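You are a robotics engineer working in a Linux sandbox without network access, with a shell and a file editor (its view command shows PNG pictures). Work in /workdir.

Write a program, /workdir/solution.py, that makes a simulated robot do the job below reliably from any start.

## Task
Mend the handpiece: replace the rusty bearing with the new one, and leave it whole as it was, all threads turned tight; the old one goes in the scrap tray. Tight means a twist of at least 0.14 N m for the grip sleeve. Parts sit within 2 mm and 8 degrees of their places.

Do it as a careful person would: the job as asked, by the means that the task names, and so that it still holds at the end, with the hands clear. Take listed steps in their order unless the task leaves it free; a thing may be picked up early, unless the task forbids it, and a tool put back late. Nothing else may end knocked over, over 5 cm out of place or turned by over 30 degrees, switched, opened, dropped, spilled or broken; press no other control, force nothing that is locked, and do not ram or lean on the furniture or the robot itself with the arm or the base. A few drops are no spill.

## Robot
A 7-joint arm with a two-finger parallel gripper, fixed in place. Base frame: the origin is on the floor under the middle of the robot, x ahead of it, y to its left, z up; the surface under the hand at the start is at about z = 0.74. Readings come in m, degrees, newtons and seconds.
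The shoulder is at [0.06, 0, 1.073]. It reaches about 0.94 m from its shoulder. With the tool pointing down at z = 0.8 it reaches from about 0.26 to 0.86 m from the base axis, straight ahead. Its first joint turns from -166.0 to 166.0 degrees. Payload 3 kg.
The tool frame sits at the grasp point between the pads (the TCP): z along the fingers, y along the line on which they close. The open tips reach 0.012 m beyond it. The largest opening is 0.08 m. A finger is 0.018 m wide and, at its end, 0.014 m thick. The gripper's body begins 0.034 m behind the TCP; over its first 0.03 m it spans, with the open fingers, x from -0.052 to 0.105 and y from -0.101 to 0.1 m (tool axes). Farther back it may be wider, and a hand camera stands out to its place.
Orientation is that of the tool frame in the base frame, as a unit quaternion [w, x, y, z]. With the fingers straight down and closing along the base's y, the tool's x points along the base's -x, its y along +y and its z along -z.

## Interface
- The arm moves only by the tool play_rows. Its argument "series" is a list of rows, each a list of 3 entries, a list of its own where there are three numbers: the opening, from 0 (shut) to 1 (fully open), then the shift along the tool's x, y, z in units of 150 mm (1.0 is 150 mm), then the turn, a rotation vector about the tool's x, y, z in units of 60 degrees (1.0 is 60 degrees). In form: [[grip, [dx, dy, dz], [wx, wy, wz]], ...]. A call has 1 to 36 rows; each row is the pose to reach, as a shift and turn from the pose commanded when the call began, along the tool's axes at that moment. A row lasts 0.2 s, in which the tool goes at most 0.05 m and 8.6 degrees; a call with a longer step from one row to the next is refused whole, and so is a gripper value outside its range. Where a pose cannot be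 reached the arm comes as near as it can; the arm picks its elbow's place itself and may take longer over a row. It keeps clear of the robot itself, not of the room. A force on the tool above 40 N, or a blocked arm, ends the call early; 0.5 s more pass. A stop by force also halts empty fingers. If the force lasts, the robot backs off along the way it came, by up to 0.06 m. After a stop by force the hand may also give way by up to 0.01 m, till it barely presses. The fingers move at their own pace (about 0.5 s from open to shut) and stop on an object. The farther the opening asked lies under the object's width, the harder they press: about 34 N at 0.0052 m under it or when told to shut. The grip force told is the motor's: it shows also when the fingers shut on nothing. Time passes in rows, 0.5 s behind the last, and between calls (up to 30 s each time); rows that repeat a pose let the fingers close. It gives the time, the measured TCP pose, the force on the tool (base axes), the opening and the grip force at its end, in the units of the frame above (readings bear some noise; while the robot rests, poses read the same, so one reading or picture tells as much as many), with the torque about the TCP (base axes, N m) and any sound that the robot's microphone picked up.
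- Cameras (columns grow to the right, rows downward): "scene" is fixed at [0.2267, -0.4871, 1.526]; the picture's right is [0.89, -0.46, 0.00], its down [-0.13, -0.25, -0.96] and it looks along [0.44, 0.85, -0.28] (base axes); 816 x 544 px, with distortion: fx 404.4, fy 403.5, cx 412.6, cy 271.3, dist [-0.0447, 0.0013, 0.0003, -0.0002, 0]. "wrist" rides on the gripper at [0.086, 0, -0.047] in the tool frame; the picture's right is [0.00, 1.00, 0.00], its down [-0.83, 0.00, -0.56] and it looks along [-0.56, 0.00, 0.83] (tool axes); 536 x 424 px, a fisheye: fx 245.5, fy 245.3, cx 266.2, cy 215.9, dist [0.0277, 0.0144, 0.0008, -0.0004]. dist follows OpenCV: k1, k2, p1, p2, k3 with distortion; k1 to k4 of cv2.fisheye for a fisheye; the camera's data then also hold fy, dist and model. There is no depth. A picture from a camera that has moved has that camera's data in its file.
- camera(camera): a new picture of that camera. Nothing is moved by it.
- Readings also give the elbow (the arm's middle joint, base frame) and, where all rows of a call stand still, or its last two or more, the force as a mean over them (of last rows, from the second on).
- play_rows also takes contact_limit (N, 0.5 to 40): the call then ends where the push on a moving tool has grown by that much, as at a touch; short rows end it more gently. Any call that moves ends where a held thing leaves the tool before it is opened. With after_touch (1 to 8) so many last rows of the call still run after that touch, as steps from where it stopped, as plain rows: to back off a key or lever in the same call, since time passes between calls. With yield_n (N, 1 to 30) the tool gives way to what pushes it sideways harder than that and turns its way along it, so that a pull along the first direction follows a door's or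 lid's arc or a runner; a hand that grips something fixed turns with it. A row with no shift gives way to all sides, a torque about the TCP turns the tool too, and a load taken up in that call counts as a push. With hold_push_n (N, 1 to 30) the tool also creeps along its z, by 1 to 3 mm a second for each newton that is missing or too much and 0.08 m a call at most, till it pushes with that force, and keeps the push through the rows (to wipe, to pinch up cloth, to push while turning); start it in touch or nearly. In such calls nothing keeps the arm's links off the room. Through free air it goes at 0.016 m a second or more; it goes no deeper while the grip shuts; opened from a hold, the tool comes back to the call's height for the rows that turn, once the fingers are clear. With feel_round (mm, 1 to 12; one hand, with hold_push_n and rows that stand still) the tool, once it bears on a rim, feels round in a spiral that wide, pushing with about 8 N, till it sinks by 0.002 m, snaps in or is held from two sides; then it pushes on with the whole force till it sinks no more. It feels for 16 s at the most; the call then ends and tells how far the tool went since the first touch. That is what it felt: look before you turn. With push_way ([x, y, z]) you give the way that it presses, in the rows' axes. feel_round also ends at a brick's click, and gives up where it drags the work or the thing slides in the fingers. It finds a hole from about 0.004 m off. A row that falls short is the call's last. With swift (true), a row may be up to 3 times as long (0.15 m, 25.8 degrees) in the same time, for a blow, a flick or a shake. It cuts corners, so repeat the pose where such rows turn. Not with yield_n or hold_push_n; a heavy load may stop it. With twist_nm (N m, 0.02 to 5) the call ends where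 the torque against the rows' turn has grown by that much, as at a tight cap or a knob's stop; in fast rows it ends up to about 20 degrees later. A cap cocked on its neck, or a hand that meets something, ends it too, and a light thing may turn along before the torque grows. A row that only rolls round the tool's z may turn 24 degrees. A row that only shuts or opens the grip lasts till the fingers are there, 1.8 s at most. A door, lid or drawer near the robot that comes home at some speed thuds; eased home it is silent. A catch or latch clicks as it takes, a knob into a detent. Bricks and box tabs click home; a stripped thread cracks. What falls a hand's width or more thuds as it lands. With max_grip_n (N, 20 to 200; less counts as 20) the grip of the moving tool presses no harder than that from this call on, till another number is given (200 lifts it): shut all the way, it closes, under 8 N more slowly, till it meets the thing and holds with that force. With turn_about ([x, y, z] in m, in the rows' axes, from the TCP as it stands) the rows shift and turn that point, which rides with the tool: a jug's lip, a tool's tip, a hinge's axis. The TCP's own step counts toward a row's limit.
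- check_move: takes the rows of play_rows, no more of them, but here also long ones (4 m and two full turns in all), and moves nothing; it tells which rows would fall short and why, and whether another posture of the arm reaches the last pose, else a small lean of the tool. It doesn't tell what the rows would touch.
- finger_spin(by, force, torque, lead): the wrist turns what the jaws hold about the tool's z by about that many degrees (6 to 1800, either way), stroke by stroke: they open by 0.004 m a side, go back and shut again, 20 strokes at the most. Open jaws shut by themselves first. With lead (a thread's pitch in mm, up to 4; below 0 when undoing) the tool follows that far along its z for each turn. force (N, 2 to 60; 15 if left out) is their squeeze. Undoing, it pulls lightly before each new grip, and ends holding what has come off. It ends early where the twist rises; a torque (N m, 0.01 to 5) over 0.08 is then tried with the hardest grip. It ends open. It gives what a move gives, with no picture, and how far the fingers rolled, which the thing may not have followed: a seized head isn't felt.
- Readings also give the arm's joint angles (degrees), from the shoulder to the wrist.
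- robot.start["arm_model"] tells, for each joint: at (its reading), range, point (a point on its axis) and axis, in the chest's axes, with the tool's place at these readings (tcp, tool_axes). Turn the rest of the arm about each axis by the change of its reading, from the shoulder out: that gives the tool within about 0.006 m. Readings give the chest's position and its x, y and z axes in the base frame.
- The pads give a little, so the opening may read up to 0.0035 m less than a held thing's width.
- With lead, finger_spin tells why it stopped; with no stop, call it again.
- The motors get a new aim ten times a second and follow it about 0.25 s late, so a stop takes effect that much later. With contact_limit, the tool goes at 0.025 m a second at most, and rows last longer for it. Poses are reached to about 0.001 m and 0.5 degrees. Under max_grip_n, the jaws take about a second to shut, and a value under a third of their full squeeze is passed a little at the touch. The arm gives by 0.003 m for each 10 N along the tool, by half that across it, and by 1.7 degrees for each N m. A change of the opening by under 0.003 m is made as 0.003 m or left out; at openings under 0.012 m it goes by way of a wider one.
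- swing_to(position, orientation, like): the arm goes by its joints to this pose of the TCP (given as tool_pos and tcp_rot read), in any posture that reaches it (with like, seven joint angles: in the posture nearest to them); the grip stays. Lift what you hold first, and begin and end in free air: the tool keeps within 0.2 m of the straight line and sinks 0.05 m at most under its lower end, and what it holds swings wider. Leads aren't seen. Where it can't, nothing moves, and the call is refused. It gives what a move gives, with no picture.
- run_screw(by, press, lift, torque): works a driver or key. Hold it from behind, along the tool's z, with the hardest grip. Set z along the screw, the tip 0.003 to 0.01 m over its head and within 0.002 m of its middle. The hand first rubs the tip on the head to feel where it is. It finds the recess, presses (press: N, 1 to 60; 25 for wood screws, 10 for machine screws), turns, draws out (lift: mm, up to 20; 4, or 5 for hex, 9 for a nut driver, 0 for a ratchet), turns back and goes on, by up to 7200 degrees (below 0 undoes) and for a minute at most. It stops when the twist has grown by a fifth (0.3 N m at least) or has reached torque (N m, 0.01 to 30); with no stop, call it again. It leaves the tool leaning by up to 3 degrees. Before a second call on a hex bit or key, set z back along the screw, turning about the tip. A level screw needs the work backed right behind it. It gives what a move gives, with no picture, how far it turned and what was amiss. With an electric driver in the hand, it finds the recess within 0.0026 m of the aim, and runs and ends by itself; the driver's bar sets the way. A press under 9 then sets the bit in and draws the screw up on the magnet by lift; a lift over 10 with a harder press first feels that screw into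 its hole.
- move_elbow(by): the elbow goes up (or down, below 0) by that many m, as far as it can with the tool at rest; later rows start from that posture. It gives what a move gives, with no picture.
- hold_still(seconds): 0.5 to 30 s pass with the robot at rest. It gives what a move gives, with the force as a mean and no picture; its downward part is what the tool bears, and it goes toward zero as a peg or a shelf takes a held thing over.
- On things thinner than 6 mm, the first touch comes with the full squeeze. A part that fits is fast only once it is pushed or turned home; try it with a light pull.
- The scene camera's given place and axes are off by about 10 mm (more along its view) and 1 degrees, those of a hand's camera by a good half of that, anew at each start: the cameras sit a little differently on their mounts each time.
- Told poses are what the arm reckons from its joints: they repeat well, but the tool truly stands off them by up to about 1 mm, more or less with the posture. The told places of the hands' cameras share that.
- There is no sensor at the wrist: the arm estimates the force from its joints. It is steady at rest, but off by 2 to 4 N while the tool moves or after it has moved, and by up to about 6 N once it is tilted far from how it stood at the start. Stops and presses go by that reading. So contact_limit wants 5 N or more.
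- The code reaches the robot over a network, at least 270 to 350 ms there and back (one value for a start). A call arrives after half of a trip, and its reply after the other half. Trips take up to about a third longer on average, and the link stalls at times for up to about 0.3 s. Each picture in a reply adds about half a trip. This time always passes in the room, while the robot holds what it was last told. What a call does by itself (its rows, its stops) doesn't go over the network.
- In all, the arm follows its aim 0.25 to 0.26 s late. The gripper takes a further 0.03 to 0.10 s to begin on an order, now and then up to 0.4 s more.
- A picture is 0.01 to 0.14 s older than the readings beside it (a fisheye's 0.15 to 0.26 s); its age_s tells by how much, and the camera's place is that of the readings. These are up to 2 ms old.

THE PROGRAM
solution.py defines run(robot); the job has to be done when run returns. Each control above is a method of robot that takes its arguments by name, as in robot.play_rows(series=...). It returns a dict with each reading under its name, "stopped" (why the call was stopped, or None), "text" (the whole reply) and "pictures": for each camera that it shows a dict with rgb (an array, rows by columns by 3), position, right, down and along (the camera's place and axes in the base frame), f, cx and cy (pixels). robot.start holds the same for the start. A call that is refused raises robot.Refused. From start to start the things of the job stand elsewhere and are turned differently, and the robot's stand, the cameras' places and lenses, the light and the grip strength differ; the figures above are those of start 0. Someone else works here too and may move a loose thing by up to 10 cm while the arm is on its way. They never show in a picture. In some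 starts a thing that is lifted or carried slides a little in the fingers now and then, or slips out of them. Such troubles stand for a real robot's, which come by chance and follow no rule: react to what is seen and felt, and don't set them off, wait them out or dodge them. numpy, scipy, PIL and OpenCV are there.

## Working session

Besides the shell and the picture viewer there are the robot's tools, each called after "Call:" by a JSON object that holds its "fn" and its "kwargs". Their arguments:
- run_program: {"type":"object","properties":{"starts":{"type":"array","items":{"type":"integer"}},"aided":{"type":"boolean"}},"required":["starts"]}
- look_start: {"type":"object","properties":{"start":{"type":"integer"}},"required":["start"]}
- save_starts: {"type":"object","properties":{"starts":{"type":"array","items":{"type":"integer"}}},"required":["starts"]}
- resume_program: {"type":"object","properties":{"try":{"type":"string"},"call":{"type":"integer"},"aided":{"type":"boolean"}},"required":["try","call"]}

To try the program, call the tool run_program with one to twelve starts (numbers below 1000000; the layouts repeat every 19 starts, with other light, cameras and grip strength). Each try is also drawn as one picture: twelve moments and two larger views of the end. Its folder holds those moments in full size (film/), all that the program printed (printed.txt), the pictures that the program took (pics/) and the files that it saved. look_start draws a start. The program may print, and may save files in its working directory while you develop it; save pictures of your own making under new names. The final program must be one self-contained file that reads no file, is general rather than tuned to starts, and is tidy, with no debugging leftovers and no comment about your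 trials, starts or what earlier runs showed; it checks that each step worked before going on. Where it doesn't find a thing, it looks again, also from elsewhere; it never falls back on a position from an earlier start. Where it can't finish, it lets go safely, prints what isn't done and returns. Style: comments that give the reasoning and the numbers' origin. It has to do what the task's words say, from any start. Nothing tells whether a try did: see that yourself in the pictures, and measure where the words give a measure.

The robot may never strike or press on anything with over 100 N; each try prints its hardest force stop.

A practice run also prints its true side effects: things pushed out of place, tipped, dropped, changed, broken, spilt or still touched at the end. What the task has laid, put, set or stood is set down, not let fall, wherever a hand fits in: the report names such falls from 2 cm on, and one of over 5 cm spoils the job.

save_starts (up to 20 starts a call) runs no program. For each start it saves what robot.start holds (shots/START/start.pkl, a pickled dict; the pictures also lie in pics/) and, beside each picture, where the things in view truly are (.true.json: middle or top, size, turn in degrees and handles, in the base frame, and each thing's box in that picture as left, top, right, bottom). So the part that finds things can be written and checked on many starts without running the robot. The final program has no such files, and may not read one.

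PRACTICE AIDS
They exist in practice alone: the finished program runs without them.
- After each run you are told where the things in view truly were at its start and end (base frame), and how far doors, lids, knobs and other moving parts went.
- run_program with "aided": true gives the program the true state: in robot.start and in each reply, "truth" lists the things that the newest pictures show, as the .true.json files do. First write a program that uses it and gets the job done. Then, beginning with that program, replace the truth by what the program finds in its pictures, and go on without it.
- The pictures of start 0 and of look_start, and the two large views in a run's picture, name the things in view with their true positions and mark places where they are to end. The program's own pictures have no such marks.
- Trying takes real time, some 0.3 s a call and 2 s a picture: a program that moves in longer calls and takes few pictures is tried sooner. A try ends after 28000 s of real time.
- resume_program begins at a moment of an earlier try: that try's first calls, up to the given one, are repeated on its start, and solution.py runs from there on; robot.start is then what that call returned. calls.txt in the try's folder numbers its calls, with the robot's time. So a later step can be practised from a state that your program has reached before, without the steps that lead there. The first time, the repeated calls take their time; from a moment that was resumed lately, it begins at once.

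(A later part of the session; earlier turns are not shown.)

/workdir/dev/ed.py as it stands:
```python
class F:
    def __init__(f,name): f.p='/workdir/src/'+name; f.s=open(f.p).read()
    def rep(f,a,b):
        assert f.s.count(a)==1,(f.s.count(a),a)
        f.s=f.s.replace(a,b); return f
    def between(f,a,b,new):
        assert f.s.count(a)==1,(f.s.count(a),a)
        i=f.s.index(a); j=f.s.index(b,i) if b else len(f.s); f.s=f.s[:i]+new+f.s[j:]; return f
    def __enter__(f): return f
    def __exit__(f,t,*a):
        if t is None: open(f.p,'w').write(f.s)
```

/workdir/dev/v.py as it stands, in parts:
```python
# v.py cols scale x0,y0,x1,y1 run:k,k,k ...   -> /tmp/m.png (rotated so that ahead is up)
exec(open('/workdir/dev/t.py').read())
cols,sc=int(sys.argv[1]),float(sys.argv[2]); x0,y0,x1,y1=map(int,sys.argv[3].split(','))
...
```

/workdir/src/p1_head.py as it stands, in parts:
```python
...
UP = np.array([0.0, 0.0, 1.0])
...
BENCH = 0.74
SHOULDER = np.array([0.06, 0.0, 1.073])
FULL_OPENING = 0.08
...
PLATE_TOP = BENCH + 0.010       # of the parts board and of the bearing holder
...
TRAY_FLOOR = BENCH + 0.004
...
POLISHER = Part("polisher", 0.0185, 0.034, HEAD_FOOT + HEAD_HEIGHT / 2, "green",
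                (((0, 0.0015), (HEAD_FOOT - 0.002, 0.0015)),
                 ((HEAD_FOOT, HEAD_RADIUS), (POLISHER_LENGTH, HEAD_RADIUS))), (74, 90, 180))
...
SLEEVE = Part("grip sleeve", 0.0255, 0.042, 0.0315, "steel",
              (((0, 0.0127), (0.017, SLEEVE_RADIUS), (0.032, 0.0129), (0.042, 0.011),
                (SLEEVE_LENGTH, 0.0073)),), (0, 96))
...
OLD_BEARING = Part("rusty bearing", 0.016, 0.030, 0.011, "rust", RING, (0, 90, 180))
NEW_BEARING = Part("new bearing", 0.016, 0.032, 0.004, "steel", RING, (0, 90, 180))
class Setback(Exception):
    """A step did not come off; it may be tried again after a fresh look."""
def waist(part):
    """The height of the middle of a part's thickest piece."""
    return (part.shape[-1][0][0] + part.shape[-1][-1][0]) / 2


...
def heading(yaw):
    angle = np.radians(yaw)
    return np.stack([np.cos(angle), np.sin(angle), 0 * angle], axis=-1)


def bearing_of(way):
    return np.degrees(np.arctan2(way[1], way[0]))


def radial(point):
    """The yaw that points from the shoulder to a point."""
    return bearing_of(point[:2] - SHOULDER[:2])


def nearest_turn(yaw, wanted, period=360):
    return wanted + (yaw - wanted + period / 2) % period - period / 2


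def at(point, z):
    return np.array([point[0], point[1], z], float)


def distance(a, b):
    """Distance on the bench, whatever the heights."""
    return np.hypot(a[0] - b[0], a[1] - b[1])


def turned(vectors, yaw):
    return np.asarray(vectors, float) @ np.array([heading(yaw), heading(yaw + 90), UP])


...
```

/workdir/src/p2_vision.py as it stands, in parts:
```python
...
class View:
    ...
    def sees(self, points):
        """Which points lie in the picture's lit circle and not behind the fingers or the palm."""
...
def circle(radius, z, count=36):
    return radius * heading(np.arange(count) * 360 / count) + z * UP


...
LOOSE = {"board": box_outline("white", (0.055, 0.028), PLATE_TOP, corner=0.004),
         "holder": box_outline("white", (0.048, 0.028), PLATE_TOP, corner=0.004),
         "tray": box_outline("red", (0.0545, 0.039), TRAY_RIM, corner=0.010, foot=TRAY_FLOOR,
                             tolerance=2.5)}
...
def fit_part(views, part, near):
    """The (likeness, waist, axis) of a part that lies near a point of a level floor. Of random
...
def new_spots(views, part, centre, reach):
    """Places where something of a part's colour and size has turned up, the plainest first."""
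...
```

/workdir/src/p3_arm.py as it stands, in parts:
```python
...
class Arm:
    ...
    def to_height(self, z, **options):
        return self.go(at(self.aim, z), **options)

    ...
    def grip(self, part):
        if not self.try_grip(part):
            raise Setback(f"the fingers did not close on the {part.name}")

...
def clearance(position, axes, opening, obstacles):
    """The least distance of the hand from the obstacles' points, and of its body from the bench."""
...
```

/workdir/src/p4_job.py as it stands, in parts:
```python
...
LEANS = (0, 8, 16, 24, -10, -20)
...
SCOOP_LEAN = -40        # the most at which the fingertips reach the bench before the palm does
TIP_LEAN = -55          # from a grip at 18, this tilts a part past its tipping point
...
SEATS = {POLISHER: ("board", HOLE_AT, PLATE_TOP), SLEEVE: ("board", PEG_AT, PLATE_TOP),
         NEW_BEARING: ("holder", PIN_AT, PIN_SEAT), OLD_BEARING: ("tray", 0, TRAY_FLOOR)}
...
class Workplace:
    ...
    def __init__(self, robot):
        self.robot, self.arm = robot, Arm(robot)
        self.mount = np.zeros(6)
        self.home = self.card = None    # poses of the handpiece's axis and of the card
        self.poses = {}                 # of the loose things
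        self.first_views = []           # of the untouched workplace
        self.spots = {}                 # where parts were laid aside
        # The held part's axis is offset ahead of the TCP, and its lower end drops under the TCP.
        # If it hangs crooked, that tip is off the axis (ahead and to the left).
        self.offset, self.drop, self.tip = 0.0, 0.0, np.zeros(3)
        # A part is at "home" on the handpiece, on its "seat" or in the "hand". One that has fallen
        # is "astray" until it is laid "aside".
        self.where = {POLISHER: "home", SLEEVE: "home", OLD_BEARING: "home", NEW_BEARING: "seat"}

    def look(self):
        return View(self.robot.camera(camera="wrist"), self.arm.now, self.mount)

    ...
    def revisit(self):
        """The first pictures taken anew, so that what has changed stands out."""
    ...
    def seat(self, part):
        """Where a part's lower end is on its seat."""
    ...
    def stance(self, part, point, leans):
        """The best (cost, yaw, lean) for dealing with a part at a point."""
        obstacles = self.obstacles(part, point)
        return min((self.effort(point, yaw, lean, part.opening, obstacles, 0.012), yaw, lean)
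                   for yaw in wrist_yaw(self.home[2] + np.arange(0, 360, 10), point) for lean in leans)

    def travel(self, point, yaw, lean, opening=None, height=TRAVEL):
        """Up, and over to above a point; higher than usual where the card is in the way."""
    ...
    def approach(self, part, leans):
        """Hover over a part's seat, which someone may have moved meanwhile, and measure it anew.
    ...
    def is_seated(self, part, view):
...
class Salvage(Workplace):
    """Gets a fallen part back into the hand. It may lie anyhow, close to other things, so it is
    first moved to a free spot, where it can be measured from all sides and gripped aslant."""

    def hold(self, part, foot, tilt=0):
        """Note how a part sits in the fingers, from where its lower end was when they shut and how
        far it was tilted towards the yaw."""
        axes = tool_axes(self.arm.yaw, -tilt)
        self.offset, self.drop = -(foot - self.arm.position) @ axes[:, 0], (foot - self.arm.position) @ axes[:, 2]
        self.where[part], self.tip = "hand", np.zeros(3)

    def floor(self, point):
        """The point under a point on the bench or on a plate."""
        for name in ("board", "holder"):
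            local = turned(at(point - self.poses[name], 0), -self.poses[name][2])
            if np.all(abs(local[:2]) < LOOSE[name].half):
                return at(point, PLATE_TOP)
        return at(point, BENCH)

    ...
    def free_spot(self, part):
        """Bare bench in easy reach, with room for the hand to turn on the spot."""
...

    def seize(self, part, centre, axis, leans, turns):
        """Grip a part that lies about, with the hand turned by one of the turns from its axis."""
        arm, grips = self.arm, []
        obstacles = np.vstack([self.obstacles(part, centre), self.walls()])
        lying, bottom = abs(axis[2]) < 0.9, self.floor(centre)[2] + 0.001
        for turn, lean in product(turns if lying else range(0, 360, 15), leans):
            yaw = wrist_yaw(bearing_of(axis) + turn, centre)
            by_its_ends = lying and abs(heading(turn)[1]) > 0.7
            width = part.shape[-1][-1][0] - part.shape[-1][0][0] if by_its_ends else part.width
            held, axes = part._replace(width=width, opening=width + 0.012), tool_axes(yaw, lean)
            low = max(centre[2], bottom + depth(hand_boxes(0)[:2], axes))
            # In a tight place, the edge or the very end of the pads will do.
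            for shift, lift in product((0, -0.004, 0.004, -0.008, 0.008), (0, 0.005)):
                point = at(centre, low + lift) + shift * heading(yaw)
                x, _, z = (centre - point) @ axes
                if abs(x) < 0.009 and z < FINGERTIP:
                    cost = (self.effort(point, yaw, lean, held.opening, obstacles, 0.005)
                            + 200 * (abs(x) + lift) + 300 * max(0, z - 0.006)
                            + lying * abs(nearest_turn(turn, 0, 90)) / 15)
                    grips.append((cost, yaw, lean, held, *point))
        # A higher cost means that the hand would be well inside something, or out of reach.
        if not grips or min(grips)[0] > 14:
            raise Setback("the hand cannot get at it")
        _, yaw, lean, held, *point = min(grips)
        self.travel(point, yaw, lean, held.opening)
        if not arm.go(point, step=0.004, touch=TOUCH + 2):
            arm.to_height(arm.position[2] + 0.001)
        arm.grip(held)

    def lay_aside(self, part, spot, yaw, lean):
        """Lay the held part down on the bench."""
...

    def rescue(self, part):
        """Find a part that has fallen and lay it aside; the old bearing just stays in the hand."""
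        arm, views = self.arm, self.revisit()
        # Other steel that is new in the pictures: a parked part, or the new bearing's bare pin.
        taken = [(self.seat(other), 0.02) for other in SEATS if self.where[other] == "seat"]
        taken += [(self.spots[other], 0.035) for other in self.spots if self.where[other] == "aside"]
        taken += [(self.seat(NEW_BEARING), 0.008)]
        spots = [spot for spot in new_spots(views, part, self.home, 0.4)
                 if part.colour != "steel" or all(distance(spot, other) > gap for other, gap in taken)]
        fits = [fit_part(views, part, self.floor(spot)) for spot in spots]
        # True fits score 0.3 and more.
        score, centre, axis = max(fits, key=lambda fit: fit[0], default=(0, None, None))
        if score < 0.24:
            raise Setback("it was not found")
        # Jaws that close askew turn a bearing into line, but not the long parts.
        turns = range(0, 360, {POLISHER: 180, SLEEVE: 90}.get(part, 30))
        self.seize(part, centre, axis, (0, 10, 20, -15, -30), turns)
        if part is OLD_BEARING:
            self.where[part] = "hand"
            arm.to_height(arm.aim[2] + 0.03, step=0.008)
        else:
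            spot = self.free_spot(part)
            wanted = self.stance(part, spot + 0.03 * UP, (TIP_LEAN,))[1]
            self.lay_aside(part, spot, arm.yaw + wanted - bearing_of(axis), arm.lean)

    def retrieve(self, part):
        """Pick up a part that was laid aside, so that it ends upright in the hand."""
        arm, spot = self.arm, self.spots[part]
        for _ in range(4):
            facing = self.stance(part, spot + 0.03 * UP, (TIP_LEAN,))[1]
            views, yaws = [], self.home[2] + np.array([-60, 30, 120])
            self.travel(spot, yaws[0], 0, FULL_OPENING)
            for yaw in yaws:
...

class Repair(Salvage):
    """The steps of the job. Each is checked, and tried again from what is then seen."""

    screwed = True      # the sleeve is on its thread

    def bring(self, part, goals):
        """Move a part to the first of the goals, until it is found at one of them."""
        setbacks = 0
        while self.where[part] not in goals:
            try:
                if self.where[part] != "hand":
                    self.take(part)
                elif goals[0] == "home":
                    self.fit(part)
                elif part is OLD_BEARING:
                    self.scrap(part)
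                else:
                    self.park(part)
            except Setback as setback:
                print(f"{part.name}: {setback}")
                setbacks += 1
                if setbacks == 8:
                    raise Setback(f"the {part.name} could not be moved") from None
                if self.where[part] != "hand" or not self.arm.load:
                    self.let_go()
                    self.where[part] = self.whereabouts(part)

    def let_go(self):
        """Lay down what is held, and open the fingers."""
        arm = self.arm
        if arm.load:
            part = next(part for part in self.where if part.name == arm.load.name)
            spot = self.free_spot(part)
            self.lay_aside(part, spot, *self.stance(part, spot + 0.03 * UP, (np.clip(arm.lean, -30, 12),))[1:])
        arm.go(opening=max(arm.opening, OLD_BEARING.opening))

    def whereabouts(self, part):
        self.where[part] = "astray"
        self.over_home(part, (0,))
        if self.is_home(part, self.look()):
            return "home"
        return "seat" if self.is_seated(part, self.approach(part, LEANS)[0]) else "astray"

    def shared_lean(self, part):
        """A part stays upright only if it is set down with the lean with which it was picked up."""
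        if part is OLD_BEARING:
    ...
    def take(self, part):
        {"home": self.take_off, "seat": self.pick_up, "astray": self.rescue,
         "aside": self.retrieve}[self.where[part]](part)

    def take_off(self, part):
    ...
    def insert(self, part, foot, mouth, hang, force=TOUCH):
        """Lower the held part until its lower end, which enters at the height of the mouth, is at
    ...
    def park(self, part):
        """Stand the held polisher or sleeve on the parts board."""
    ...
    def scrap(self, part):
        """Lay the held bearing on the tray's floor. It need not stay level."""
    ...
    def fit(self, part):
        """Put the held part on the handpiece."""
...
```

```bash
cd /workdir; grep -E "fit_part|truth|try_grip|free_spot|seize/_drop" runs/032_start4/log.txt | cut -c1-190 | head -120
```

```text
  38.4 grip/try_grip/_dropping_go play [0.394, 0.6784, 0.9049] y45 l8 F [1.4, -0.7, 1.2] T 0.11 w 0.0192 41.3 J3 22   
     > fit_part ['polisher'] (0.51, array([0.3163, 0.7309, 0.751 ]), 'tilt', 72, 'az', -178)
     truth [([0.329, 0.73, 0.746], 72)]
  91.6 _seize2/seize/_dropping_go play [0.312, 0.7306, 0.7966] y2 l0 F [0.0, -0.3, -0.4] T 0.01 w 0.0308 0.0 J3 16 8  
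  93.9 _seize2/seize/_dropping_go play [0.3122, 0.7312, 0.7813] y2 l0 F [0.7, 1.3, -0.6] T -0.03 w 0.0308 0.0 J3 16 8 row 7: touch; the commanded pose now lies on the row's line, 
  95.1 _seize2/seize/_dropping_go play [0.3123, 0.7311, 0.7814] y2 l0 F [0.6, 1.2, -0.5] T -0.04 w 0.0308 0.1 J3 16   
  96.7 grip/try_grip/_dropping_go play [0.3123, 0.7311, 0.7813] y2 l0 F [0.8, 1.4, -1.0] T -0.03 w 0.0 31.4 J3 16   
  98.2 try_grip/release/_dropping_go play [0.3122, 0.7311, 0.7814] y2 l0 F [0.6, 0.9, -0.6] T -0.03 w 0.03 0.0 J3 16   
     > fit_part ['polisher'] (0.49, array([0.3168, 0.7312, 0.7502]), 'tilt', 74, 'az', -179)
     truth [([0.329, 0.73, 0.746], 72)]
 147.7 _seize2/seize/_dropping_go play [0.3125, 0.7308, 0.7968] y1 l0 F [0.6, -0.6, -1.7] T -0.27 w 0.0308 0.1 J3 16 8  
 150.7 _seize2/seize/_dropping_go play [0.3131, 0.7311, 0.7654] y1 l0 F [0.1, 0.5, 1.0] T -0.06 w 0.0308 0.0 J3 15 8 row 11: touch; the commanded pose now lies on the row's line 
 152.1 _seize2/seize/_dropping_go play [0.313, 0.7312, 0.7664] y1 l0 F [0.1, 0.8, -0.9] T -0.14 w 0.0308 0.2 J3 15   
 153.7 grip/try_grip/_dropping_go play [0.3131, 0.7311, 0.7664] y1 l0 F [0.0, 0.9, -0.9] T -0.15 w 0.0181 41.0 J3 15   
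     > free_spot ['polisher'] [0.2737 0.5385 0.74  ]
 285.1 unscrew/try_grip/_dropping_go play [0.3934, 0.6781, 0.8648] y-86 l0 F [-0.3, 1.9, -1.5] T -0.36 w 0.0259 41.2 J3 43   
 306.2 grip/try_grip/_dropping_go play [0.394, 0.6785, 0.86] y45 l16 F [-0.5, -0.4, -0.3] T -0.05 w 0.0259 40.6 J3 3   
 334.9 grip/try_grip/_dropping_go play [0.3943, 0.6789, 0.8688] y45 l0 F [-0.6, -0.4, 0.2] T 0.06 w 0.0159 40.9 J3 8   
     > fit_part ['rusty bearing'] (0.57, array([0.4666, 0.6784, 0.7433]), 'tilt', 180, 'az', 50)
     truth [([0.466, 0.676, 0.743], 0)]
 387.6 _seize2/seize/_dropping_go play [0.4703, 0.6762, 0.7984] y-221 l10 F [-0.4, 0.2, -1.1] T 0.0 w 0.0284 0.0 J3 25 8  
 390.9 _seize2/seize/_dropping_go play [0.471, 0.6758, 0.7616] y-221 l10 F [-2.2, -1.2, 1.2] T -0.11 w 0.0286 0.6 J3 24 8 row 12: touch; the commanded pose now lies on the row's line 
 392.2 _seize2/seize/_dropping_go play [0.4711, 0.6763, 0.7627] y-221 l10 F [-1.8, -0.3, -0.4] T -0.21 w 0.0284 0.1 J3 24   
 393.8 grip/try_grip/_dropping_go play [0.4711, 0.6763, 0.7626] y-221 l10 F [-1.7, -0.5, -0.5] T -0.2 w 0.0 29.5 J3 24   
 395.3 try_grip/release/_dropping_go play [0.4711, 0.6763, 0.7626] y-221 l10 F [-1.8, -0.4, -0.6] T -0.2 w 0.0281 0.0 J3 24   
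     > fit_part ['rusty bearing'] (0.64, array([0.4662, 0.6783, 0.7433]), 'tilt', 179, 'az', -116)
     > fit_part ['rusty bearing'] (0.37, array([0.4957, 0.6666, 0.7485]), 'tilt', 89, 'az', 8)
     truth [([0.466, 0.676, 0.743], 0)]
 451.3 _seize2/seize/_dropping_go play [0.4692, 0.6751, 0.7979] y-221 l10 F [1.5, -0.9, -1.1] T 0.19 w 0.0278 0.1 J3 24 8  
 454.4 _seize2/seize/_dropping_go play [0.4695, 0.6751, 0.7617] y-221 l10 F [0.3, -0.5, -1.2] T -0.08 w 0.0281 0.7 J3 24 8 row 11: touch; the commanded pose now lies on the row's line 
 455.7 _seize2/seize/_dropping_go play [0.4691, 0.6748, 0.7628] y-221 l10 F [0.4, 0.4, -1.1] T -0.09 w 0.0278 0.0 J3 24   
 457.3 grip/try_grip/_dropping_go play [0.469, 0.6748, 0.7628] y-221 l10 F [0.3, 0.4, -1.3] T -0.1 w 0.0 32.0 J3 24   
 458.9 try_grip/release/_dropping_go play [0.47, 0.6751, 0.7629] y-221 l10 F [-0.1, 0.5, -1.8] T -0.12 w 0.0281 0.0 J3 24   
     > fit_part ['rusty bearing'] (0.64, array([0.4663, 0.6783, 0.7433]), 'tilt', 180, 'az', 65)
     > fit_part ['rusty bearing'] (0.35, array([0.4958, 0.6593, 0.7491]), 'tilt', 70, 'az', 30)
     truth [([0.466, 0.676, 0.743], 0)]
 510.5 _seize2/seize/_dropping_go play [0.4696, 0.6757, 0.7983] y-220 l10 F [-1.9, -0.6, -1.6] T -0.12 w 0.0281 0.1 J3 25 8  
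 513.9 _seize2/seize/_dropping_go play [0.4694, 0.6755, 0.7617] y-220 l10 F [1.1, -1.4, -1.7] T 0.09 w 0.0281 0.1 J3 24 8 row 12: touch; the commanded pose now lies on the row's line 
 515.2 _seize2/seize/_dropping_go play [0.4697, 0.6755, 0.7628] y-220 l10 F [1.6, -1.7, -2.1] T 0.01 w 0.0281 0.0 J3 24   
 516.7 grip/try_grip/_dropping_go play [0.4696, 0.6754, 0.7627] y-220 l10 F [0.8, -1.3, -1.5] T -0.01 w 0.0 32.2 J3 24   
 518.2 try_grip/release/_dropping_go play [0.4696, 0.6755, 0.7627] y-220 l10 F [0.8, -1.3, -1.5] T -0.02 w 0.0281 0.0 J3 24   
     > fit_part ['rusty bearing'] (0.65, array([0.4662, 0.6784, 0.7433]), 'tilt', 0, 'az', -172)
     > fit_part ['rusty bearing'] (0.36, array([0.4962, 0.6667, 0.7485]), 'tilt', 90, 'az', 5)
     > fit_part ['rusty bearing'] (0.35, array([0.4966, 0.6589, 0.7491]), 'tilt', 69, 'az', 35)
     truth [([0.466, 0.676, 0.743], 0)]
 571.0 _seize2/seize/_dropping_go play [0.4667, 0.6779, 0.7973] y-188 l0 F [1.1, 0.7, -1.1] T -0.1 w 0.0281 0.0 J3 24 8  
 574.2 _seize2/seize/_dropping_go play [0.4666, 0.6785, 0.7554] y-188 l0 F [-2.0, -1.4, 2.5] T 0.14 w 0.0278 0.1 J3 23 8  
 575.8 grip/try_grip/_dropping_go play [0.4668, 0.6787, 0.7558] y-188 l0 F [-0.2, 2.1, 2.7] T 0.06 w 0.0151 40.8 J3 23   
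 598.3 scrap/try_grip/_dropping_go play [0.5489, 0.6531, 0.7848] y35 l16 F [0.9, -0.1, -1.9] T 0.03 w 0.0 32.1 J3 1   
 599.9 try_grip/release/_dropping_go play [0.549, 0.6531, 0.7848] y35 l16 F [0.7, 0.0, -1.9] T 0.02 w 0.03 0.1 J3 1   
 613.6 grip/try_grip/_dropping_go play [0.4849, 0.549, 0.7659] y15 l0 F [-0.1, -1.1, -1.8] T -0.02 w 0.0159 40.5 J3 2   
     > fit_part ['new bearing'] (0.28, array([0.4864, 0.549 , 0.7641]), 'tilt', 0, 'az', -77)
     > fit_part ['new bearing'] (0.2, array([0.2177, 0.4639, 0.7433]), 'tilt', 180, 'az', 105)
     > fit_part ['new bearing'] (0.18, array([0.259 , 0.8528, 0.7485]), 'tilt', 90, 'az', -154)
     truth [([0.217, 0.46, 0.743], 180)]
 669.0 _seize2/seize/_dropping_go play [0.4869, 0.5499, 0.7965] y43 l0 F [0.5, -0.2, 0.3] T 0.02 w 0.0278 0.0 J3 6 8  
 671.5 _seize2/seize/_dropping_go play [0.4868, 0.5499, 0.7688] y43 l0 F [-0.7, -1.4, -1.3] T -0.05 w 0.0278 0.2 J3 6 8  
 673.0 grip/try_grip/_dropping_go play [0.4868, 0.5498, 0.7692] y43 l0 F [-1.4, -2.0, -0.7] T -0.04 w 0.01 41.2 J3 6   
 674.3 try_grip/release/_dropping_go play [0.4868, 0.5498, 0.7691] y43 l0 F [-0.6, -1.5, -1.2] T -0.07 w 0.0278 0.1 J3 6   
     > fit_part ['new bearing'] (0.28, array([0.4862, 0.5491, 0.765 ]), 'tilt', 90, 'az', -13)
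     > fit_part ['new bearing'] (0.2, array([0.218 , 0.4635, 0.7433]), 'tilt', 180, 'az', -144)
     > fit_part ['new bearing'] (0.19, array([0.5054, 0.4962, 0.7585]), 'tilt', 90, 'az', 45)
     > fit_part ['new bearing'] (0.18, array([0.2584, 0.8434, 0.7485]), 'tilt', 90, 'az', 106)
     truth [([0.217, 0.46, 0.743], 180)]
 723.1 _seize2/seize/_dropping_go play [0.4873, 0.55, 0.7975] y77 l0 F [0.3, -1.2, -1.7] T 0.04 w 0.0186 0.0 J3 10 8  
 725.6 _seize2/seize/_dropping_go play [0.4865, 0.5499, 0.7692] y77 l0 F [-1.9, -2.1, -0.6] T 0.09 w 0.0186 0.0 J3 9 8  
 727.1 grip/try_grip/_dropping_go play [0.4865, 0.5499, 0.7693] y77 l0 F [-1.7, -2.2, -0.4] T 0.13 w 0.0097 41.1 J3 9   
     > free_spot ['new bearing'] [0.2137 0.6185 0.74  ]
     > fit_part ['new bearing'] (0.35, array([0.2146, 0.6419, 0.7484]), 'tilt', 90, 'az', -45)
     > fit_part ['new bearing'] (0.33, array([0.1881, 0.6151, 0.7481]), 'tilt', 90, 'az', -41)
     > fit_part ['new bearing'] (0.3, array([0.2285, 0.6281, 0.7485]), 'tilt', 90, 'az', 136)
     > fit_part ['new bearing'] (0.3, array([0.1995, 0.6039, 0.748 ]), 'tilt', 90, 'az', -47)
     > fit_part ['new bearing'] (0.29, array([0.2689, 0.5887, 0.7485]), 'tilt', 90, 'az', 135)
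     > fit_part ['new bearing'] (0.31, array([0.2735, 0.587 , 0.7454]), 'tilt', 16, 'az', -160)
     > fit_part ['new bearing'] (0.26, array([0.2315, 0.5733, 0.7485]), 'tilt', 90, 'az', -45)
     truth [([0.217, 0.46, 0.743], 180)]
 780.6 _seize2/seize/_dropping_go play [0.2147, 0.6425, 0.7982] y-225 l18 F [0.5, -2.5, -1.7] T -0.04 w 0.0281 0.1 J3 37 8  
 783.6 _seize2/seize/_dropping_go play [0.2149, 0.6424, 0.7666] y-225 l18 F [0.4, -1.2, -0.2] T -0.22 w 0.0281 0.0 J3 34 8 row 10: touch; the commanded pose now lies on the row's line 
 784.9 _seize2/seize/_dropping_go play [0.2148, 0.6425, 0.7679] y-225 l18 F [0.3, -1.4, -0.8] T -0.3 w 0.0281 0.0 J3 34   
 786.5 grip/try_grip/_dropping_go play [0.2148, 0.6425, 0.7679] y-225 l18 F [-0.1, -1.4, -1.0] T -0.29 w 0.0 30.7 J3 34   
 788.0 try_grip/release/_dropping_go play [0.2148, 0.6425, 0.7679] y-225 l18 F [0.1, -1.4, -1.0] T -0.29 w 0.0281 0.1 J3 34   
     > fit_part ['new bearing'] (0.24, array([0.2173, 0.6424, 0.7541]), 'tilt', 6, 'az', 61)
     > fit_part ['new bearing'] (0.27, array([0.276 , 0.5909, 0.7533]), 'tilt', 1, 'az', 105)
     > fit_part ['new bearing'] (0.35, array([0.1978, 0.6154, 0.7585]), 'tilt', 90, 'az', -42)
     > fit_part ['new bearing'] (0.29, array([0.2078, 0.6061, 0.7585]), 'tilt', 90, 'az', 140)
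     > fit_part ['new bearing'] (0.19, array([0.2659, 0.6106, 0.7585]), 'tilt', 90, 'az', 62)
     > fit_part ['new bearing'] (0.21, array([0.2176, 0.4633, 0.7433]), 'tilt', 180, 'az', -37)
     truth [([0.217, 0.46, 0.743], 180)]
 842.7 _seize2/seize/_dropping_go play [0.1953, 0.6131, 0.7984] y48 l0 F [-1.5, -0.5, 0.2] T 0.06 w 0.0186 0.0 J3 18 8  
 845.7 _seize2/seize/_dropping_go play [0.1947, 0.6131, 0.7648] y48 l0 F [-2.1, -0.8, -0.4] T 0.13 w 0.0186 0.0 J3 18 8 row 10: touch; the commanded pose now lies on the row's line 
 847.0 _seize2/seize/_dropping_go play [0.1949, 0.6127, 0.7655] y48 l0 F [-2.5, -0.5, -0.4] T 0.0 w 0.0186 0.1 J3 18   
 848.6 grip/try_grip/_dropping_go play [0.1948, 0.6128, 0.7655] y48 l0 F [-2.5, -0.5, -0.4] T 0.0 w 0.0 31.9 J3 18   
 850.2 try_grip/release/_dropping_go play [0.1949, 0.6128, 0.7655] y48 l0 F [-2.6, -0.6, -0.3] T 0.0 w 0.0181 0.1 J3 18   
     > fit_part ['new bearing'] (0.24, array([0.2176, 0.6426, 0.7541]), 'tilt', 174, 'az', -119)
     > fit_part ['new bearing'] (0.26, array([0.276 , 0.591 , 0.7533]), 'tilt', 179, 'az', -73)
     > fit_part ['new bearing'] (0.35, array([0.1981, 0.6153, 0.7585]), 'tilt', 90, 'az', -42)
     > fit_part ['new bearing'] (0.25, array([0.2142, 0.6063, 0.7659]), 'tilt', 90, 'az', 143)
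     > fit_part ['new bearing'] (0.2, array([0.2635, 0.6128, 0.7585]), 'tilt', 90, 'az', 61)
     truth [([0.217, 0.46, 0.743], 180)]
 899.2 _seize2/seize/_dropping_go play [0.1957, 0.6131, 0.798] y48 l0 F [-1.1, -1.6, 1.3] T -0.11 w 0.0186 0.1 J3 19 8  
 902.1 _seize2/seize/_dropping_go play [0.1964, 0.6124, 0.7648] y48 l0 F [0.3, -4.0, 4.9] T 0.01 w 0.0186 0.1 J3 17 8  
 903.7 grip/try_grip/_dropping_go play [0.1965, 0.6143, 0.7647] y48 l0 F [0.2, -2.0, 4.8] T -0.04 w 0.0 31.7 J3 17   
 905.1 try_grip/release/_dropping_go play [0.1965, 0.6143, 0.7647] y48 l0 F [-1.0, -4.4, 3.0] T -0.04 w 0.0 31.8 J3 17   
 906.6 try_grip/release/_dropping_go play [0.1966, 0.6144, 0.7647] y48 l0 F [-0.7, -3.4, 2.9] T -0.09 w 0.0181 0.1 J3 17   
     > fit_part ['new bearing'] (0.25, array([0.2189, 0.6433, 0.754 ]), 'tilt', 5, 'az', 63)
     > fit_part ['new bearing'] (0.26, array([0.2775, 0.5918, 0.7533]), 'tilt', 179, 'az', 121)
     > fit_part ['new bearing'] (0.35, array([0.1997, 0.6159, 0.7585]), 'tilt', 90, 'az', -41)
     > fit_part ['new bearing'] (0.3, array([0.2074, 0.6081, 0.7585]), 'tilt', 90, 'az', 132)
     > fit_part ['new bearing'] (0.2, array([0.2605, 0.618 , 0.7585]), 'tilt', 90, 'az', -116)
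     truth [([0.217, 0.46, 0.743], 180)]
 956.2 _seize2/seize/_dropping_go play [0.1979, 0.6137, 0.798] y49 l1 F [-0.8, -0.9, 1.4] T -0.1 w 0.0186 0.2 J3 20 8  
 958.6 _seize2/seize/_dropping_go play [0.1976, 0.614, 0.7767] y49 l1 F [-1.2, -1.6, -0.3] T 0.1 w 0.0186 0.0 J3 20 8 row 8: touch; the commanded pose now lies on the row's line, 
 960.0 _seize2/seize/_dropping_go play [0.1982, 0.6133, 0.7778] y50 l0 F [-0.2, -0.7, -1.1] T -0.03 w 0.0186 0.1 J3 20   
 961.5 grip/try_grip/_dropping_go play [0.1982, 0.6133, 0.7778] y50 l0 F [-0.1, -0.6, -1.2] T -0.02 w 0.0 31.8 J3 20   
 963.3 try_grip/release/_dropping_go play [0.1982, 0.6133, 0.7778] y50 l0 F [-0.2, -0.8, -1.1] T -0.03 w 0.0181 0.1 J3 20   
     > fit_part ['new bearing'] (0.23, array([0.2176, 0.6446, 0.7533]), 'tilt', 180, 'az', 138)
     > fit_part ['new bearing'] (0.28, array([0.2554, 0.5613, 0.7585]), 'tilt', 90, 'az', 138)
     > fit_part ['new bearing'] (0.25, array([0.2773, 0.5915, 0.7533]), 'tilt', 1, 'az', 111)
     > fit_part ['new bearing'] (0.35, array([0.1992, 0.6166, 0.7585]), 'tilt', 90, 'az', -40)
     > fit_part ['new bearing'] (0.25, array([0.2205, 0.5957, 0.7585]), 'tilt', 90, 'az', -41)
```

```bash
cd /workdir; awk '/fit-grip|g2/{p=1} 1' runs/032_start5/log.txt | grep -nE "fit_part|truth|try_grip|free_spot|seize/_drop|pic .*retrieve|lay_aside/(release/)?_drop" | cut -c1-190 | sed -n '/grip sleeve/,$p' | head -60
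```

```text
314:     > fit_part ['grip sleeve'] (0.07, array([0.5389, 0.4765, 0.7631]), 'tilt', 96, 'az', 163)
315:     > fit_part ['grip sleeve'] (0.4, array([0.3144, 0.6167, 0.7686]), 'tilt', 1, 'az', 103)
316:     > fit_part ['grip sleeve'] (0.1, array([0.3598, 0.7144, 0.7531]), 'tilt', 96, 'az', 107)
317:     > fit_part ['grip sleeve'] (0.18, array([0.2744, 0.6749, 0.7631]), 'tilt', 96, 'az', 125)
318:     > fit_part ['grip sleeve'] (0.14, array([0.2348, 0.7119, 0.7631]), 'tilt', 96, 'az', 129)
319:     > fit_part ['grip sleeve'] (0.4, array([0.3144, 0.6167, 0.7686]), 'tilt', 1, 'az', 109)
320:     > fit_part ['grip sleeve'] (0.18, array([0.2513, 0.6977, 0.7631]), 'tilt', 96, 'az', 125)
321:     > fit_part ['grip sleeve'] (0.11, array([0.4648, 0.5913, 0.7531]), 'tilt', 96, 'az', -46)
322:     truth []
324: 595.3 _seize2/seize/_dropping_go play [0.3153, 0.6163, 0.7965] y-41 l10 F [2.5, 1.5, 2.8] T -0.04 w 0.0374 0.1 J3 -14 8  
325: 597.8 _seize2/seize/_dropping_go play [0.3153, 0.6168, 0.7683] y-41 l10 F [4.0, 0.9, 1.6] T 0.02 w 0.0374 0.0 J3 -16 8  
326: 599.3 grip/try_grip/_dropping_go play [0.3154, 0.6169, 0.7684] y-41 l10 F [4.2, 0.9, 1.6] T 0.04 w 0.0261 33.2 J3 -16   
327:     > free_spot ['grip sleeve'] [0.1582 0.5718 0.74  ]
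329: 601.7 rescue/lay_aside/_dropping_go play [0.3154, 0.6165, 0.798] y-41 l10 F [2.5, -1.6, 0.6] T 0.06 w 0.0261 33.2 J3 -17   
334: 616.7 rescue/lay_aside/_dropping_go play [0.1578, 0.5726, 0.8094] y-105 l10 F [2.4, -0.2, 0.1] T -0.02 w 0.0261 32.8 J3 29   
335: 620.9 rescue/lay_aside/_dropping_go play [0.158, 0.5732, 0.7698] y-105 l10 F [3.4, 0.0, 0.7] T 0.07 w 0.0261 33.1 J3 27 6 row 16: touch; the commanded pose now lies on the row's line 
336: 622.1 rescue/lay_aside/_dropping_go play [0.1583, 0.5723, 0.7706] y-105 l10 F [3.8, -0.1, -0.3] T -0.06 w 0.0261 32.6 J3 27   
337: 623.4 lay_aside/release/_dropping_go play [0.1583, 0.5723, 0.7706] y-105 l10 F [3.7, 0.0, -0.1] T -0.05 w 0.0312 0.0 J3 27   
339: 627.8 rescue/lay_aside/_dropping_go play [0.1586, 0.5725, 0.8101] y-105 l10 F [2.9, -0.4, 0.3] T -0.11 w 0.0312 0.0 J3 30   
345:   pic 064_bring-take-retrieve 
347:   pic 065_bring-take-retrieve 
349:   pic 066_bring-take-retrieve 
350:     > fit_part ['grip sleeve'] (0.1, array([0.1973, 0.5605, 0.7531]), 'tilt', 96, 'az', -15)
351:     > fit_part ['grip sleeve'] (0.1, array([0.119 , 0.5864, 0.7531]), 'tilt', 96, 'az', 148)
352:     > fit_part ['grip sleeve'] (0.11, array([0.1882, 0.648 , 0.7728]), 'tilt', 93, 'az', -136)
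379:     > fit_part ['grip sleeve'] (0.07, array([0.5383, 0.4772, 0.7631]), 'tilt', 96, 'az', 164)
380:     > fit_part ['grip sleeve'] (0.46, array([0.1584, 0.5726, 0.7688]), 'tilt', 2, 'az', 170)
381:     > fit_part ['grip sleeve'] (0.17, array([0.2735, 0.675 , 0.7631]), 'tilt', 96, 'az', 124)
382:     > fit_part ['grip sleeve'] (0.08, array([0.4917, 0.5915, 0.7531]), 'tilt', 96, 'az', -137)
383:     > fit_part ['grip sleeve'] (0.1, array([0.3622, 0.7244, 0.7531]), 'tilt', 96, 'az', 82)
384:     > fit_part ['grip sleeve'] (0.15, array([0.2355, 0.7109, 0.763 ]), 'tilt', 96, 'az', 130)
385:     > fit_part ['grip sleeve'] (0.27, array([0.144 , 0.5792, 0.7532]), 'tilt', 96, 'az', 156)
386:     > fit_part ['grip sleeve'] (0.12, array([0.4396, 0.6219, 0.7531]), 'tilt', 96, 'az', 124)
387:     truth []
389: 711.0 _seize2/seize/_dropping_go play [0.1589, 0.573, 0.7968] y50 l0 F [1.7, 1.5, 1.8] T 0.12 w 0.0371 0.1 J3 19 8  
390: 713.5 _seize2/seize/_dropping_go play [0.1591, 0.5739, 0.7684] y50 l0 F [2.5, 1.5, 0.9] T 0.06 w 0.0371 0.1 J3 17 8  
391: 715.0 grip/try_grip/_dropping_go play [0.1591, 0.5738, 0.7685] y50 l0 F [2.5, 1.5, 0.9] T 0.06 w 0.0261 33.3 J3 17   
392:     > free_spot ['grip sleeve'] [0.1582 0.5718 0.74  ]
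394: 717.4 rescue/lay_aside/_dropping_go play [0.159, 0.5732, 0.7989] y50 l0 F [2.3, 0.7, -1.2] T -0.18 w 0.0261 33.4 J3 19   
398: 730.2 rescue/lay_aside/_dropping_go play [0.1586, 0.572, 0.8098] y-75 l0 F [3.8, 1.5, 1.5] T 0.04 w 0.0261 33.4 J3 47   
399: 734.4 rescue/lay_aside/_dropping_go play [0.1589, 0.5719, 0.7692] y-75 l0 F [3.4, 3.0, 2.3] T -0.05 w 0.0261 32.6 J3 42 6 row 16: touch; the commanded pose now lies on the row's line 
400: 735.8 rescue/lay_aside/_dropping_go play [0.1586, 0.5719, 0.7702] y-75 l0 F [3.4, 2.9, 1.6] T -0.01 w 0.0261 33.3 J3 42   
401: 737.3 lay_aside/release/_dropping_go play [0.1587, 0.5719, 0.7702] y-75 l0 F [3.3, 3.0, 2.0] T -0.01 w 0.032 0.1 J3 42   
403: 741.7 rescue/lay_aside/_dropping_go play [0.1582, 0.5715, 0.8098] y-75 l0 F [3.0, 1.1, 0.6] T 0.08 w 0.032 0.0 J3 47   
410:   pic 076_bring-take-retrieve 
412:   pic 077_bring-take-retrieve 
414:   pic 078_bring-take-retrieve 
415:     > fit_part ['grip sleeve'] (0.11, array([0.1949, 0.5602, 0.7531]), 'tilt', 96, 'az', -22)
416:     > fit_part ['grip sleeve'] (0.1, array([0.1206, 0.5865, 0.7531]), 'tilt', 96, 'az', 153)
417:     > fit_part ['grip sleeve'] (0.11, array([0.189 , 0.6497, 0.7723]), 'tilt', 94, 'az', -137)
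418:     > fit_part ['grip sleeve'] (0.11, array([0.1382, 0.5787, 0.7531]), 'tilt', 96, 'az', -26)
446:     > fit_part ['grip sleeve'] (0.07, array([0.5393, 0.4787, 0.7631]), 'tilt', 96, 'az', 168)
447:     > fit_part ['grip sleeve'] (0.47, array([0.1584, 0.5725, 0.7688]), 'tilt', 1, 'az', 171)
448:     > fit_part ['grip sleeve'] (0.17, array([0.2747, 0.6742, 0.7631]), 'tilt', 96, 'az', 125)
449:     > fit_part ['grip sleeve'] (0.15, array([0.2361, 0.7104, 0.763 ]), 'tilt', 96, 'az', 131)
450:     > fit_part ['grip sleeve'] (0.1, array([0.3617, 0.7166, 0.7531]), 'tilt', 96, 'az', 98)
451:     > fit_part ['grip sleeve'] (0.12, array([0.4649, 0.5907, 0.7531]), 'tilt', 96, 'az', -45)
452:     > fit_part ['grip sleeve'] (0.18, array([0.2515, 0.697 , 0.7631]), 'tilt', 96, 'az', 125)
453:     > fit_part ['grip sleeve'] (0.15, array([0.4413, 0.6193, 0.7531]), 'tilt', 96, 'az', 126)
454:     truth []
```

```bash
cd /workdir; grep -l "slipped" runs/*/printed.txt | while read f; do d=$(dirname $f); echo "== $d: $(grep -c 'TEST DROP' $f) test drops; $(grep slipped $f | tr '\n' ';' | cut -c1-200)"; [ -f $d/log.txt ] && grep -B2 "left the tool" $d/log.txt | cut -c1-200; done 2>/dev/null | head -70; ls runs | wc -l
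```

```text
== runs/020_start1: 0 test drops;     raise Dropped(f"the {part.name} slipped out of the fingers");<run_path>.Dropped: the grip sleeve slipped out of the fingers;
 136.7 take_off/unscrew/try_grip play [0.4305, 0.5003, 0.8651] y-85 l0 F [1.3, 0.0, -1.1] T -0.11 w 0.0256 36.3 J3 51   
 138.5 take/take_off/unscrew play [0.4305, 0.4999, 0.8733] y-85 l0 F [1.2, -1.4, 0.4] T -0.09 w 0.0256 35.7 J3 51 8  
 140.6 take/take_off play [0.4299, 0.501, 0.9261] y-85 l0 F [1.5, 0.4, -0.4] T -0.06 w 0.0 23.1 J3 56  row 8: the held thing left the tool; the commanded pose is n 
== runs/031_start0: 4 test drops; grip sleeve: the grip sleeve slipped out of the fingers;new bearing: the new bearing slipped out of the fingers;
 220.8 lay_aside/travel/_dropping_go play [0.2566, 0.6006, 0.9395] y27 l0 F [0.6, 0.4, 2.0] T -0.09 w 0.0255 33.4 J3 17   
 225.7 lay_aside/travel/_dropping_go play [0.24, 0.4316, 0.9398] y-185 l0 F [-1.5, 0.3, -0.8] T -0.13 w 0.0255 33.9 J3 34   
 227.9 rescue/lay_aside/_dropping_go play [0.24, 0.4321, 0.8095] y-185 l0 F [-0.2, -0.2, 1.4] T -0.08 w 0.0 26.0 J3 22  row 8: the held thing left the tool; the commanded pose is n 
--
 465.7 lay_aside/travel/_dropping_go play [0.1798, 0.5115, 0.9398] y45 l55 F [-0.2, 4.7, 2.6] T 0.28 w 0.0148 33.7 J3 45   
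 468.1 retrieve/lay_aside/_dropping_go play [0.1802, 0.5122, 0.8096] y44 l55 F [1.0, 3.1, 1.8] T -0.03 w 0.0148 34.3 J3 40   
 472.3 retrieve/lay_aside/_dropping_go play [0.1799, 0.5126, 0.7659] y44 l55 F [0.0, 4.4, 2.0] T 0.32 w 0.0 26.5 J3 38 6 row 16: the held thing left the tool; the commanded pose is  
== runs/031_start7: 4 test drops; new bearing: the new bearing slipped out of the fingers;
 489.3 _seize2/seize/_dropping_go play [0.4282, -0.1395, 0.7528] y0 l0 F [1.0, 1.0, -0.3] T 0.01 w 0.0281 0.0 J3 132 8  
 490.8 grip/try_grip/_dropping_go play [0.4281, -0.1395, 0.7527] y0 l0 F [1.0, 0.9, -0.3] T 0.01 w 0.0148 36.7 J3 132   
 492.9 take/retrieve/_dropping_go play [0.428, -0.1395, 0.7898] y0 l0 F [-0.6, 0.1, -0.1] T -0.07 w 0.0 27.9 J3 123  row 6: the held thing left the tool; the commanded pose is n 
== runs/032_start1: 4 test drops; grip sleeve: the grip sleeve slipped out of the fingers;
 621.7 retrieve/travel/_dropping_go play [0.2562, 0.4391, 0.9402] y48 l56 F [1.1, -0.5, -1.3] T 0.19 w 0.0255 35.6 J3 90   
     > stance grip sleeve [0.43   0.501  0.8595] [ 7.   44.99 56.  ]
 623.2 over_home/travel/_dropping_go play [0.3265, 0.4639, 0.9398] y47 l56 F [1.5, 0.0, -1.1] T 0.31 w 0.0 28.1 J3 86  row 3: the held thing left the tool; the commanded pose is n ['heard: thud']
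64
```

```bash
cd /workdir; cat > /tmp/e.py <<'EOF'
import sys; sys.path.insert(0,'/workdir/dev')
from ed import F
with F('p4_job.py') as f:
    f.between('''    """Gets a fallen part back into the hand. It may''','''    def hold(self, part, foot, tilt=0):''','''    """Gets a fallen part back into the hand, upright. If it has toppled, it is first moved to a
    free spot, where the hand has room to grip it aslant."""

    def __init__(self, robot):
        super().__init__(robot)
        self.spots = {}     # where parts were laid aside
        self.misses = []    # stances in which the fingers have just failed to get a part

''')
    f.rep("""        self.spots = {}                 # where parts were laid aside
""","")
    f.rep('''        """The point under a point on the bench or on a plate."""
        for name in ("board", "holder"):
            local = turned(at(point - self.poses[name], 0), -self.poses[name][2])
            if np.all(abs(local[:2]) < LOOSE[name].half):
                return at(point, PLATE_TOP)
''','''        """The point under a point on the bench, on a plate or in the tray."""
        for name, pose in self.poses.items():
            if np.all(abs(turned(at(point - pose, 0), -pose[2])[:2]) < LOOSE[name].half):
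                return at(point, TRAY_FLOOR if name == "tray" else PLATE_TOP)
''')
    f.rep('''    def seize(self, part, centre, axis, leans, turns):''','''    def inspect(self, part, near):
        """Pictures of a place from three sides, each from as close as the hand can come."""
        obstacles, views = self.obstacles(part, near), []
        earlier = min((view for view in self.first_views if view.sees(near + circle(0.03, 0)).all()),
                      key=lambda view: distance(view.eye, near), default=None)
        # The upright hand reaches 0.75 from the shoulder at any yaw.
        station = near - max(0, distance(near, SHOULDER) - 0.75) * heading(radial(near))
        for yaw in self.home[2] + np.array([-60, 30, 120]):
            self.travel(station, yaw, 0, FULL_OPENING)
            for z in (BENCH + 0.09, BENCH + 0.14):
                if clearance(at(station, z), self.arm.axes, FULL_OPENING, obstacles) > 0.015:
                    self.arm.to_height(z, step=0.025)
                    break
            views.append(self.look())
            views[-1].earlier = earlier
        return views

    def fits(self, part, views, spots):
        """The (likeness, waist, axis) of a part near each of some spots, the best first."""
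        # Other steel that is new in the pictures: a parked part, or the new bearing's bare pin.
        taken = [(self.seat(other), 0.018) for other in SEATS if self.where[other] == "seat"]
        taken += [(self.spots[other], 0.03) for other in self.spots
                  if self.where[other] == "aside" and other is not part]
        taken += [(self.seat(NEW_BEARING), 0.008)]
        fits = [fit_part(views, part, self.floor(spot)) for spot in spots]
        return sorted((fit for fit in fits
                       if part.colour != "steel" or all(distance(fit[1], spot) > gap for spot, gap in taken)),
                      key=lambda fit: -fit[0])

    def find(self, part):
        """The waist and axis of a loose part. What looks like it from afar is inspected closely."""
        if self.where[part] == "aside":
            places = [self.spots[part]]
        else:
            views = self.revisit()
            fits = self.fits(part, views, new_spots(views, part, self.home, 0.4))
            places = [self.floor(centre) for likeness, centre, _ in fits[:3] if likeness > 0.12]
        for place in places:
            views = self.inspect(part, place)
            for likeness, centre, axis in self.fits(part, views, [place, *new_spots(views, part, place, 0.04)]):
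                if likeness > 0.3:
                    return centre, axis
        raise Setback("it was not found")

    def seize(self, part, centre, axis, leans, turns):''')
    f.rep("""            # In a tight place, the edge""","""            tried = sum(np.hypot(nearest_turn(yaw - y, 0, 180), 2 * (lean - l)) < 25 for y, l in self.misses)
            # In a tight place, the edge""")
    f.rep("""                            + lying * abs(nearest_turn(turn, 0, 90)) / 15)
                    grips.append((cost, yaw, lean, held, *point))
        # A higher cost means that the hand would be well inside something, or out of reach.
        if not grips or min(grips)[0] > 14:
            raise Setback("the hand cannot get at it")
        _, yaw, lean, held, *point = min(grips)
""","""                            + lying * abs(nearest_turn(turn, 0, 90)) / 15)
                    # A higher cost means that the hand would be well inside something, or out of reach.
                    if cost < 14:
                        grips.append((cost + 3 * tried, yaw, lean, held, *point))
        if not grips:
            raise Setback("the hand cannot get at it")
        _, yaw, lean, held, *point = min(grips)
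        self.misses.append((yaw, lean))
""")
    f.rep("""        arm.grip(held)
""","""        arm.grip(held)
        self.misses.clear()
""")
    f.between('''    def rescue(self, part):''','''class Repair(Salvage):''','''    def rescue(self, part):
        """Take a loose part in the hand or, if it cannot be held upright yet, lay it down better."""
        arm, (centre, axis) = self.arm, self.find(part)
        tilt = min(part.tilts, key=lambda rest: abs(rest - np.degrees(np.arccos(axis[2]))))
        # Jaws that close askew turn a bearing into line, but not the long parts.
        any_turn = range(0, 360, {POLISHER: 180, SLEEVE: 90}.get(part, 30))
        if part is OLD_BEARING or tilt == 0 or (part is NEW_BEARING and tilt == 180):
            self.seize(part, centre, axis, LEANS, any_turn)
            self.hold(part, centre - waist(part) * UP)
            arm.to_height(arm.aim[2] + 0.03, step=0.008)
        elif self.where[part] == "astray":
            self.seize(part, centre, axis, (0, 10, 20, -15, -30), any_turn)
            spot = self.free_spot(part)
            self.lay_aside(part, spot, arm.yaw + self.facing(part, spot) - bearing_of(axis), arm.lean)
        elif part is not NEW_BEARING and tilt != 180:
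            # A quarter turn of the lean stands it up; the hand cannot lean far either way.
            self.seize(part, centre, axis, (SCOOP_LEAN,), (0,))
            axis = np.sin(np.radians(tilt)) * heading(arm.yaw) + np.cos(np.radians(tilt)) * UP
            self.hold(part, centre - waist(part) * axis, tilt)
            arm.to_height(arm.aim[2] + 0.03, step=0.008)
            self.travel(centre, arm.yaw, SCOOP_LEAN + tilt)
        else:
            # What stands on its head or on its edge is tipped over.
            self.seize(part, centre, axis, (18,), (0, 180))
            self.lay_aside(part, self.spots[part], self.facing(part, self.spots[part]), TIP_LEAN)

    def facing(self, part, spot):
        """The yaw at which the hand can best lean far over at a spot."""
        return self.stance(part, spot + 0.03 * UP, (TIP_LEAN,))[1]


''')
    f.between('''        setbacks = 0
        while self.where[part] not in goals:''','''    def let_go(self):''','''        for _ in range(14):
            try:
                if self.where[part] != "hand":
                    self.take(part)
                elif goals[0] == "home":
                    self.fit(part)
                elif part is OLD_BEARING:
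                    self.scrap(part)
                else:
                    self.park(part)
            except Setback as setback:
                print(f"{part.name}: {setback}")
                if self.where[part] != "hand" or not self.arm.load:
                    self.let_go()
                    self.where[part] = self.whereabouts(part)
            if self.where[part] in goals:
                return
        raise Setback(f"the {part.name} could not be moved")

''')
    f.rep('''        {"home": self.take_off, "seat": self.pick_up, "astray": self.rescue,
         "aside": self.retrieve}[self.where[part]](part)
''','''        {"home": self.take_off, "seat": self.pick_up}.get(self.where[part], self.rescue)(part)
''')
    f.rep('''            return "home"
        return "seat" if self.is_seated(part, self.approach(part, LEANS)[0]) else "astray"
''','''            return "home"
        # A bearing that has fallen into the tray is still to be set down properly.
        seated = part is not OLD_BEARING and self.is_seated(part, self.approach(part, LEANS)[0])
        return "seat" if seated else "astray"
''')
EOF
python3 /tmp/e.py; grep -n "def bring" -A22 src/p4_job.py; grep -n "likeness" src/*.py
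```

```text
465:    def bring(self, part, goals):
466-        """Move a part to the first of the goals, until it is found at one of them."""
467-        for _ in range(14):
468-            try:
469-                if self.where[part] != "hand":
470-                    self.take(part)
471-                elif goals[0] == "home":
472-                    self.fit(part)
473-                elif part is OLD_BEARING:
474-                    self.scrap(part)
475-                else:
476-                    self.park(part)
477-            except Setback as setback:
478-                print(f"{part.name}: {setback}")
479-                if self.where[part] != "hand" or not self.arm.load:
480-                    self.let_go()
481-                    self.where[part] = self.whereabouts(part)
482-            if self.where[part] in goals:
483-                return
484-        raise Setback(f"the {part.name} could not be moved")
485-
486-    def let_go(self):
487-        """Lay down what is held, and open the fingers."""
src/p2_vision.py:372:def likeness(views, part, poses, floor, gap):
src/p2_vision.py:399:    """The (likeness, waist, axis) of a part that lies near a point of a level floor. Of random
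src/p2_vision.py:407:        scores = likeness(views, part, poses, near[2], 0.001 + 0.002 * spread)
src/p4_job.py:353:        """The (likeness, waist, axis) of a part near each of some spots, the best first."""
src/p4_job.py:371:            places = [self.floor(centre) for likeness, centre, _ in fits[:3] if likeness > 0.12]
src/p4_job.py:374:            for likeness, centre, axis in self.fits(part, views, [place, *new_spots(views, part, place, 0.04)]):
src/p4_job.py:375:                if likeness > 0.3:
```

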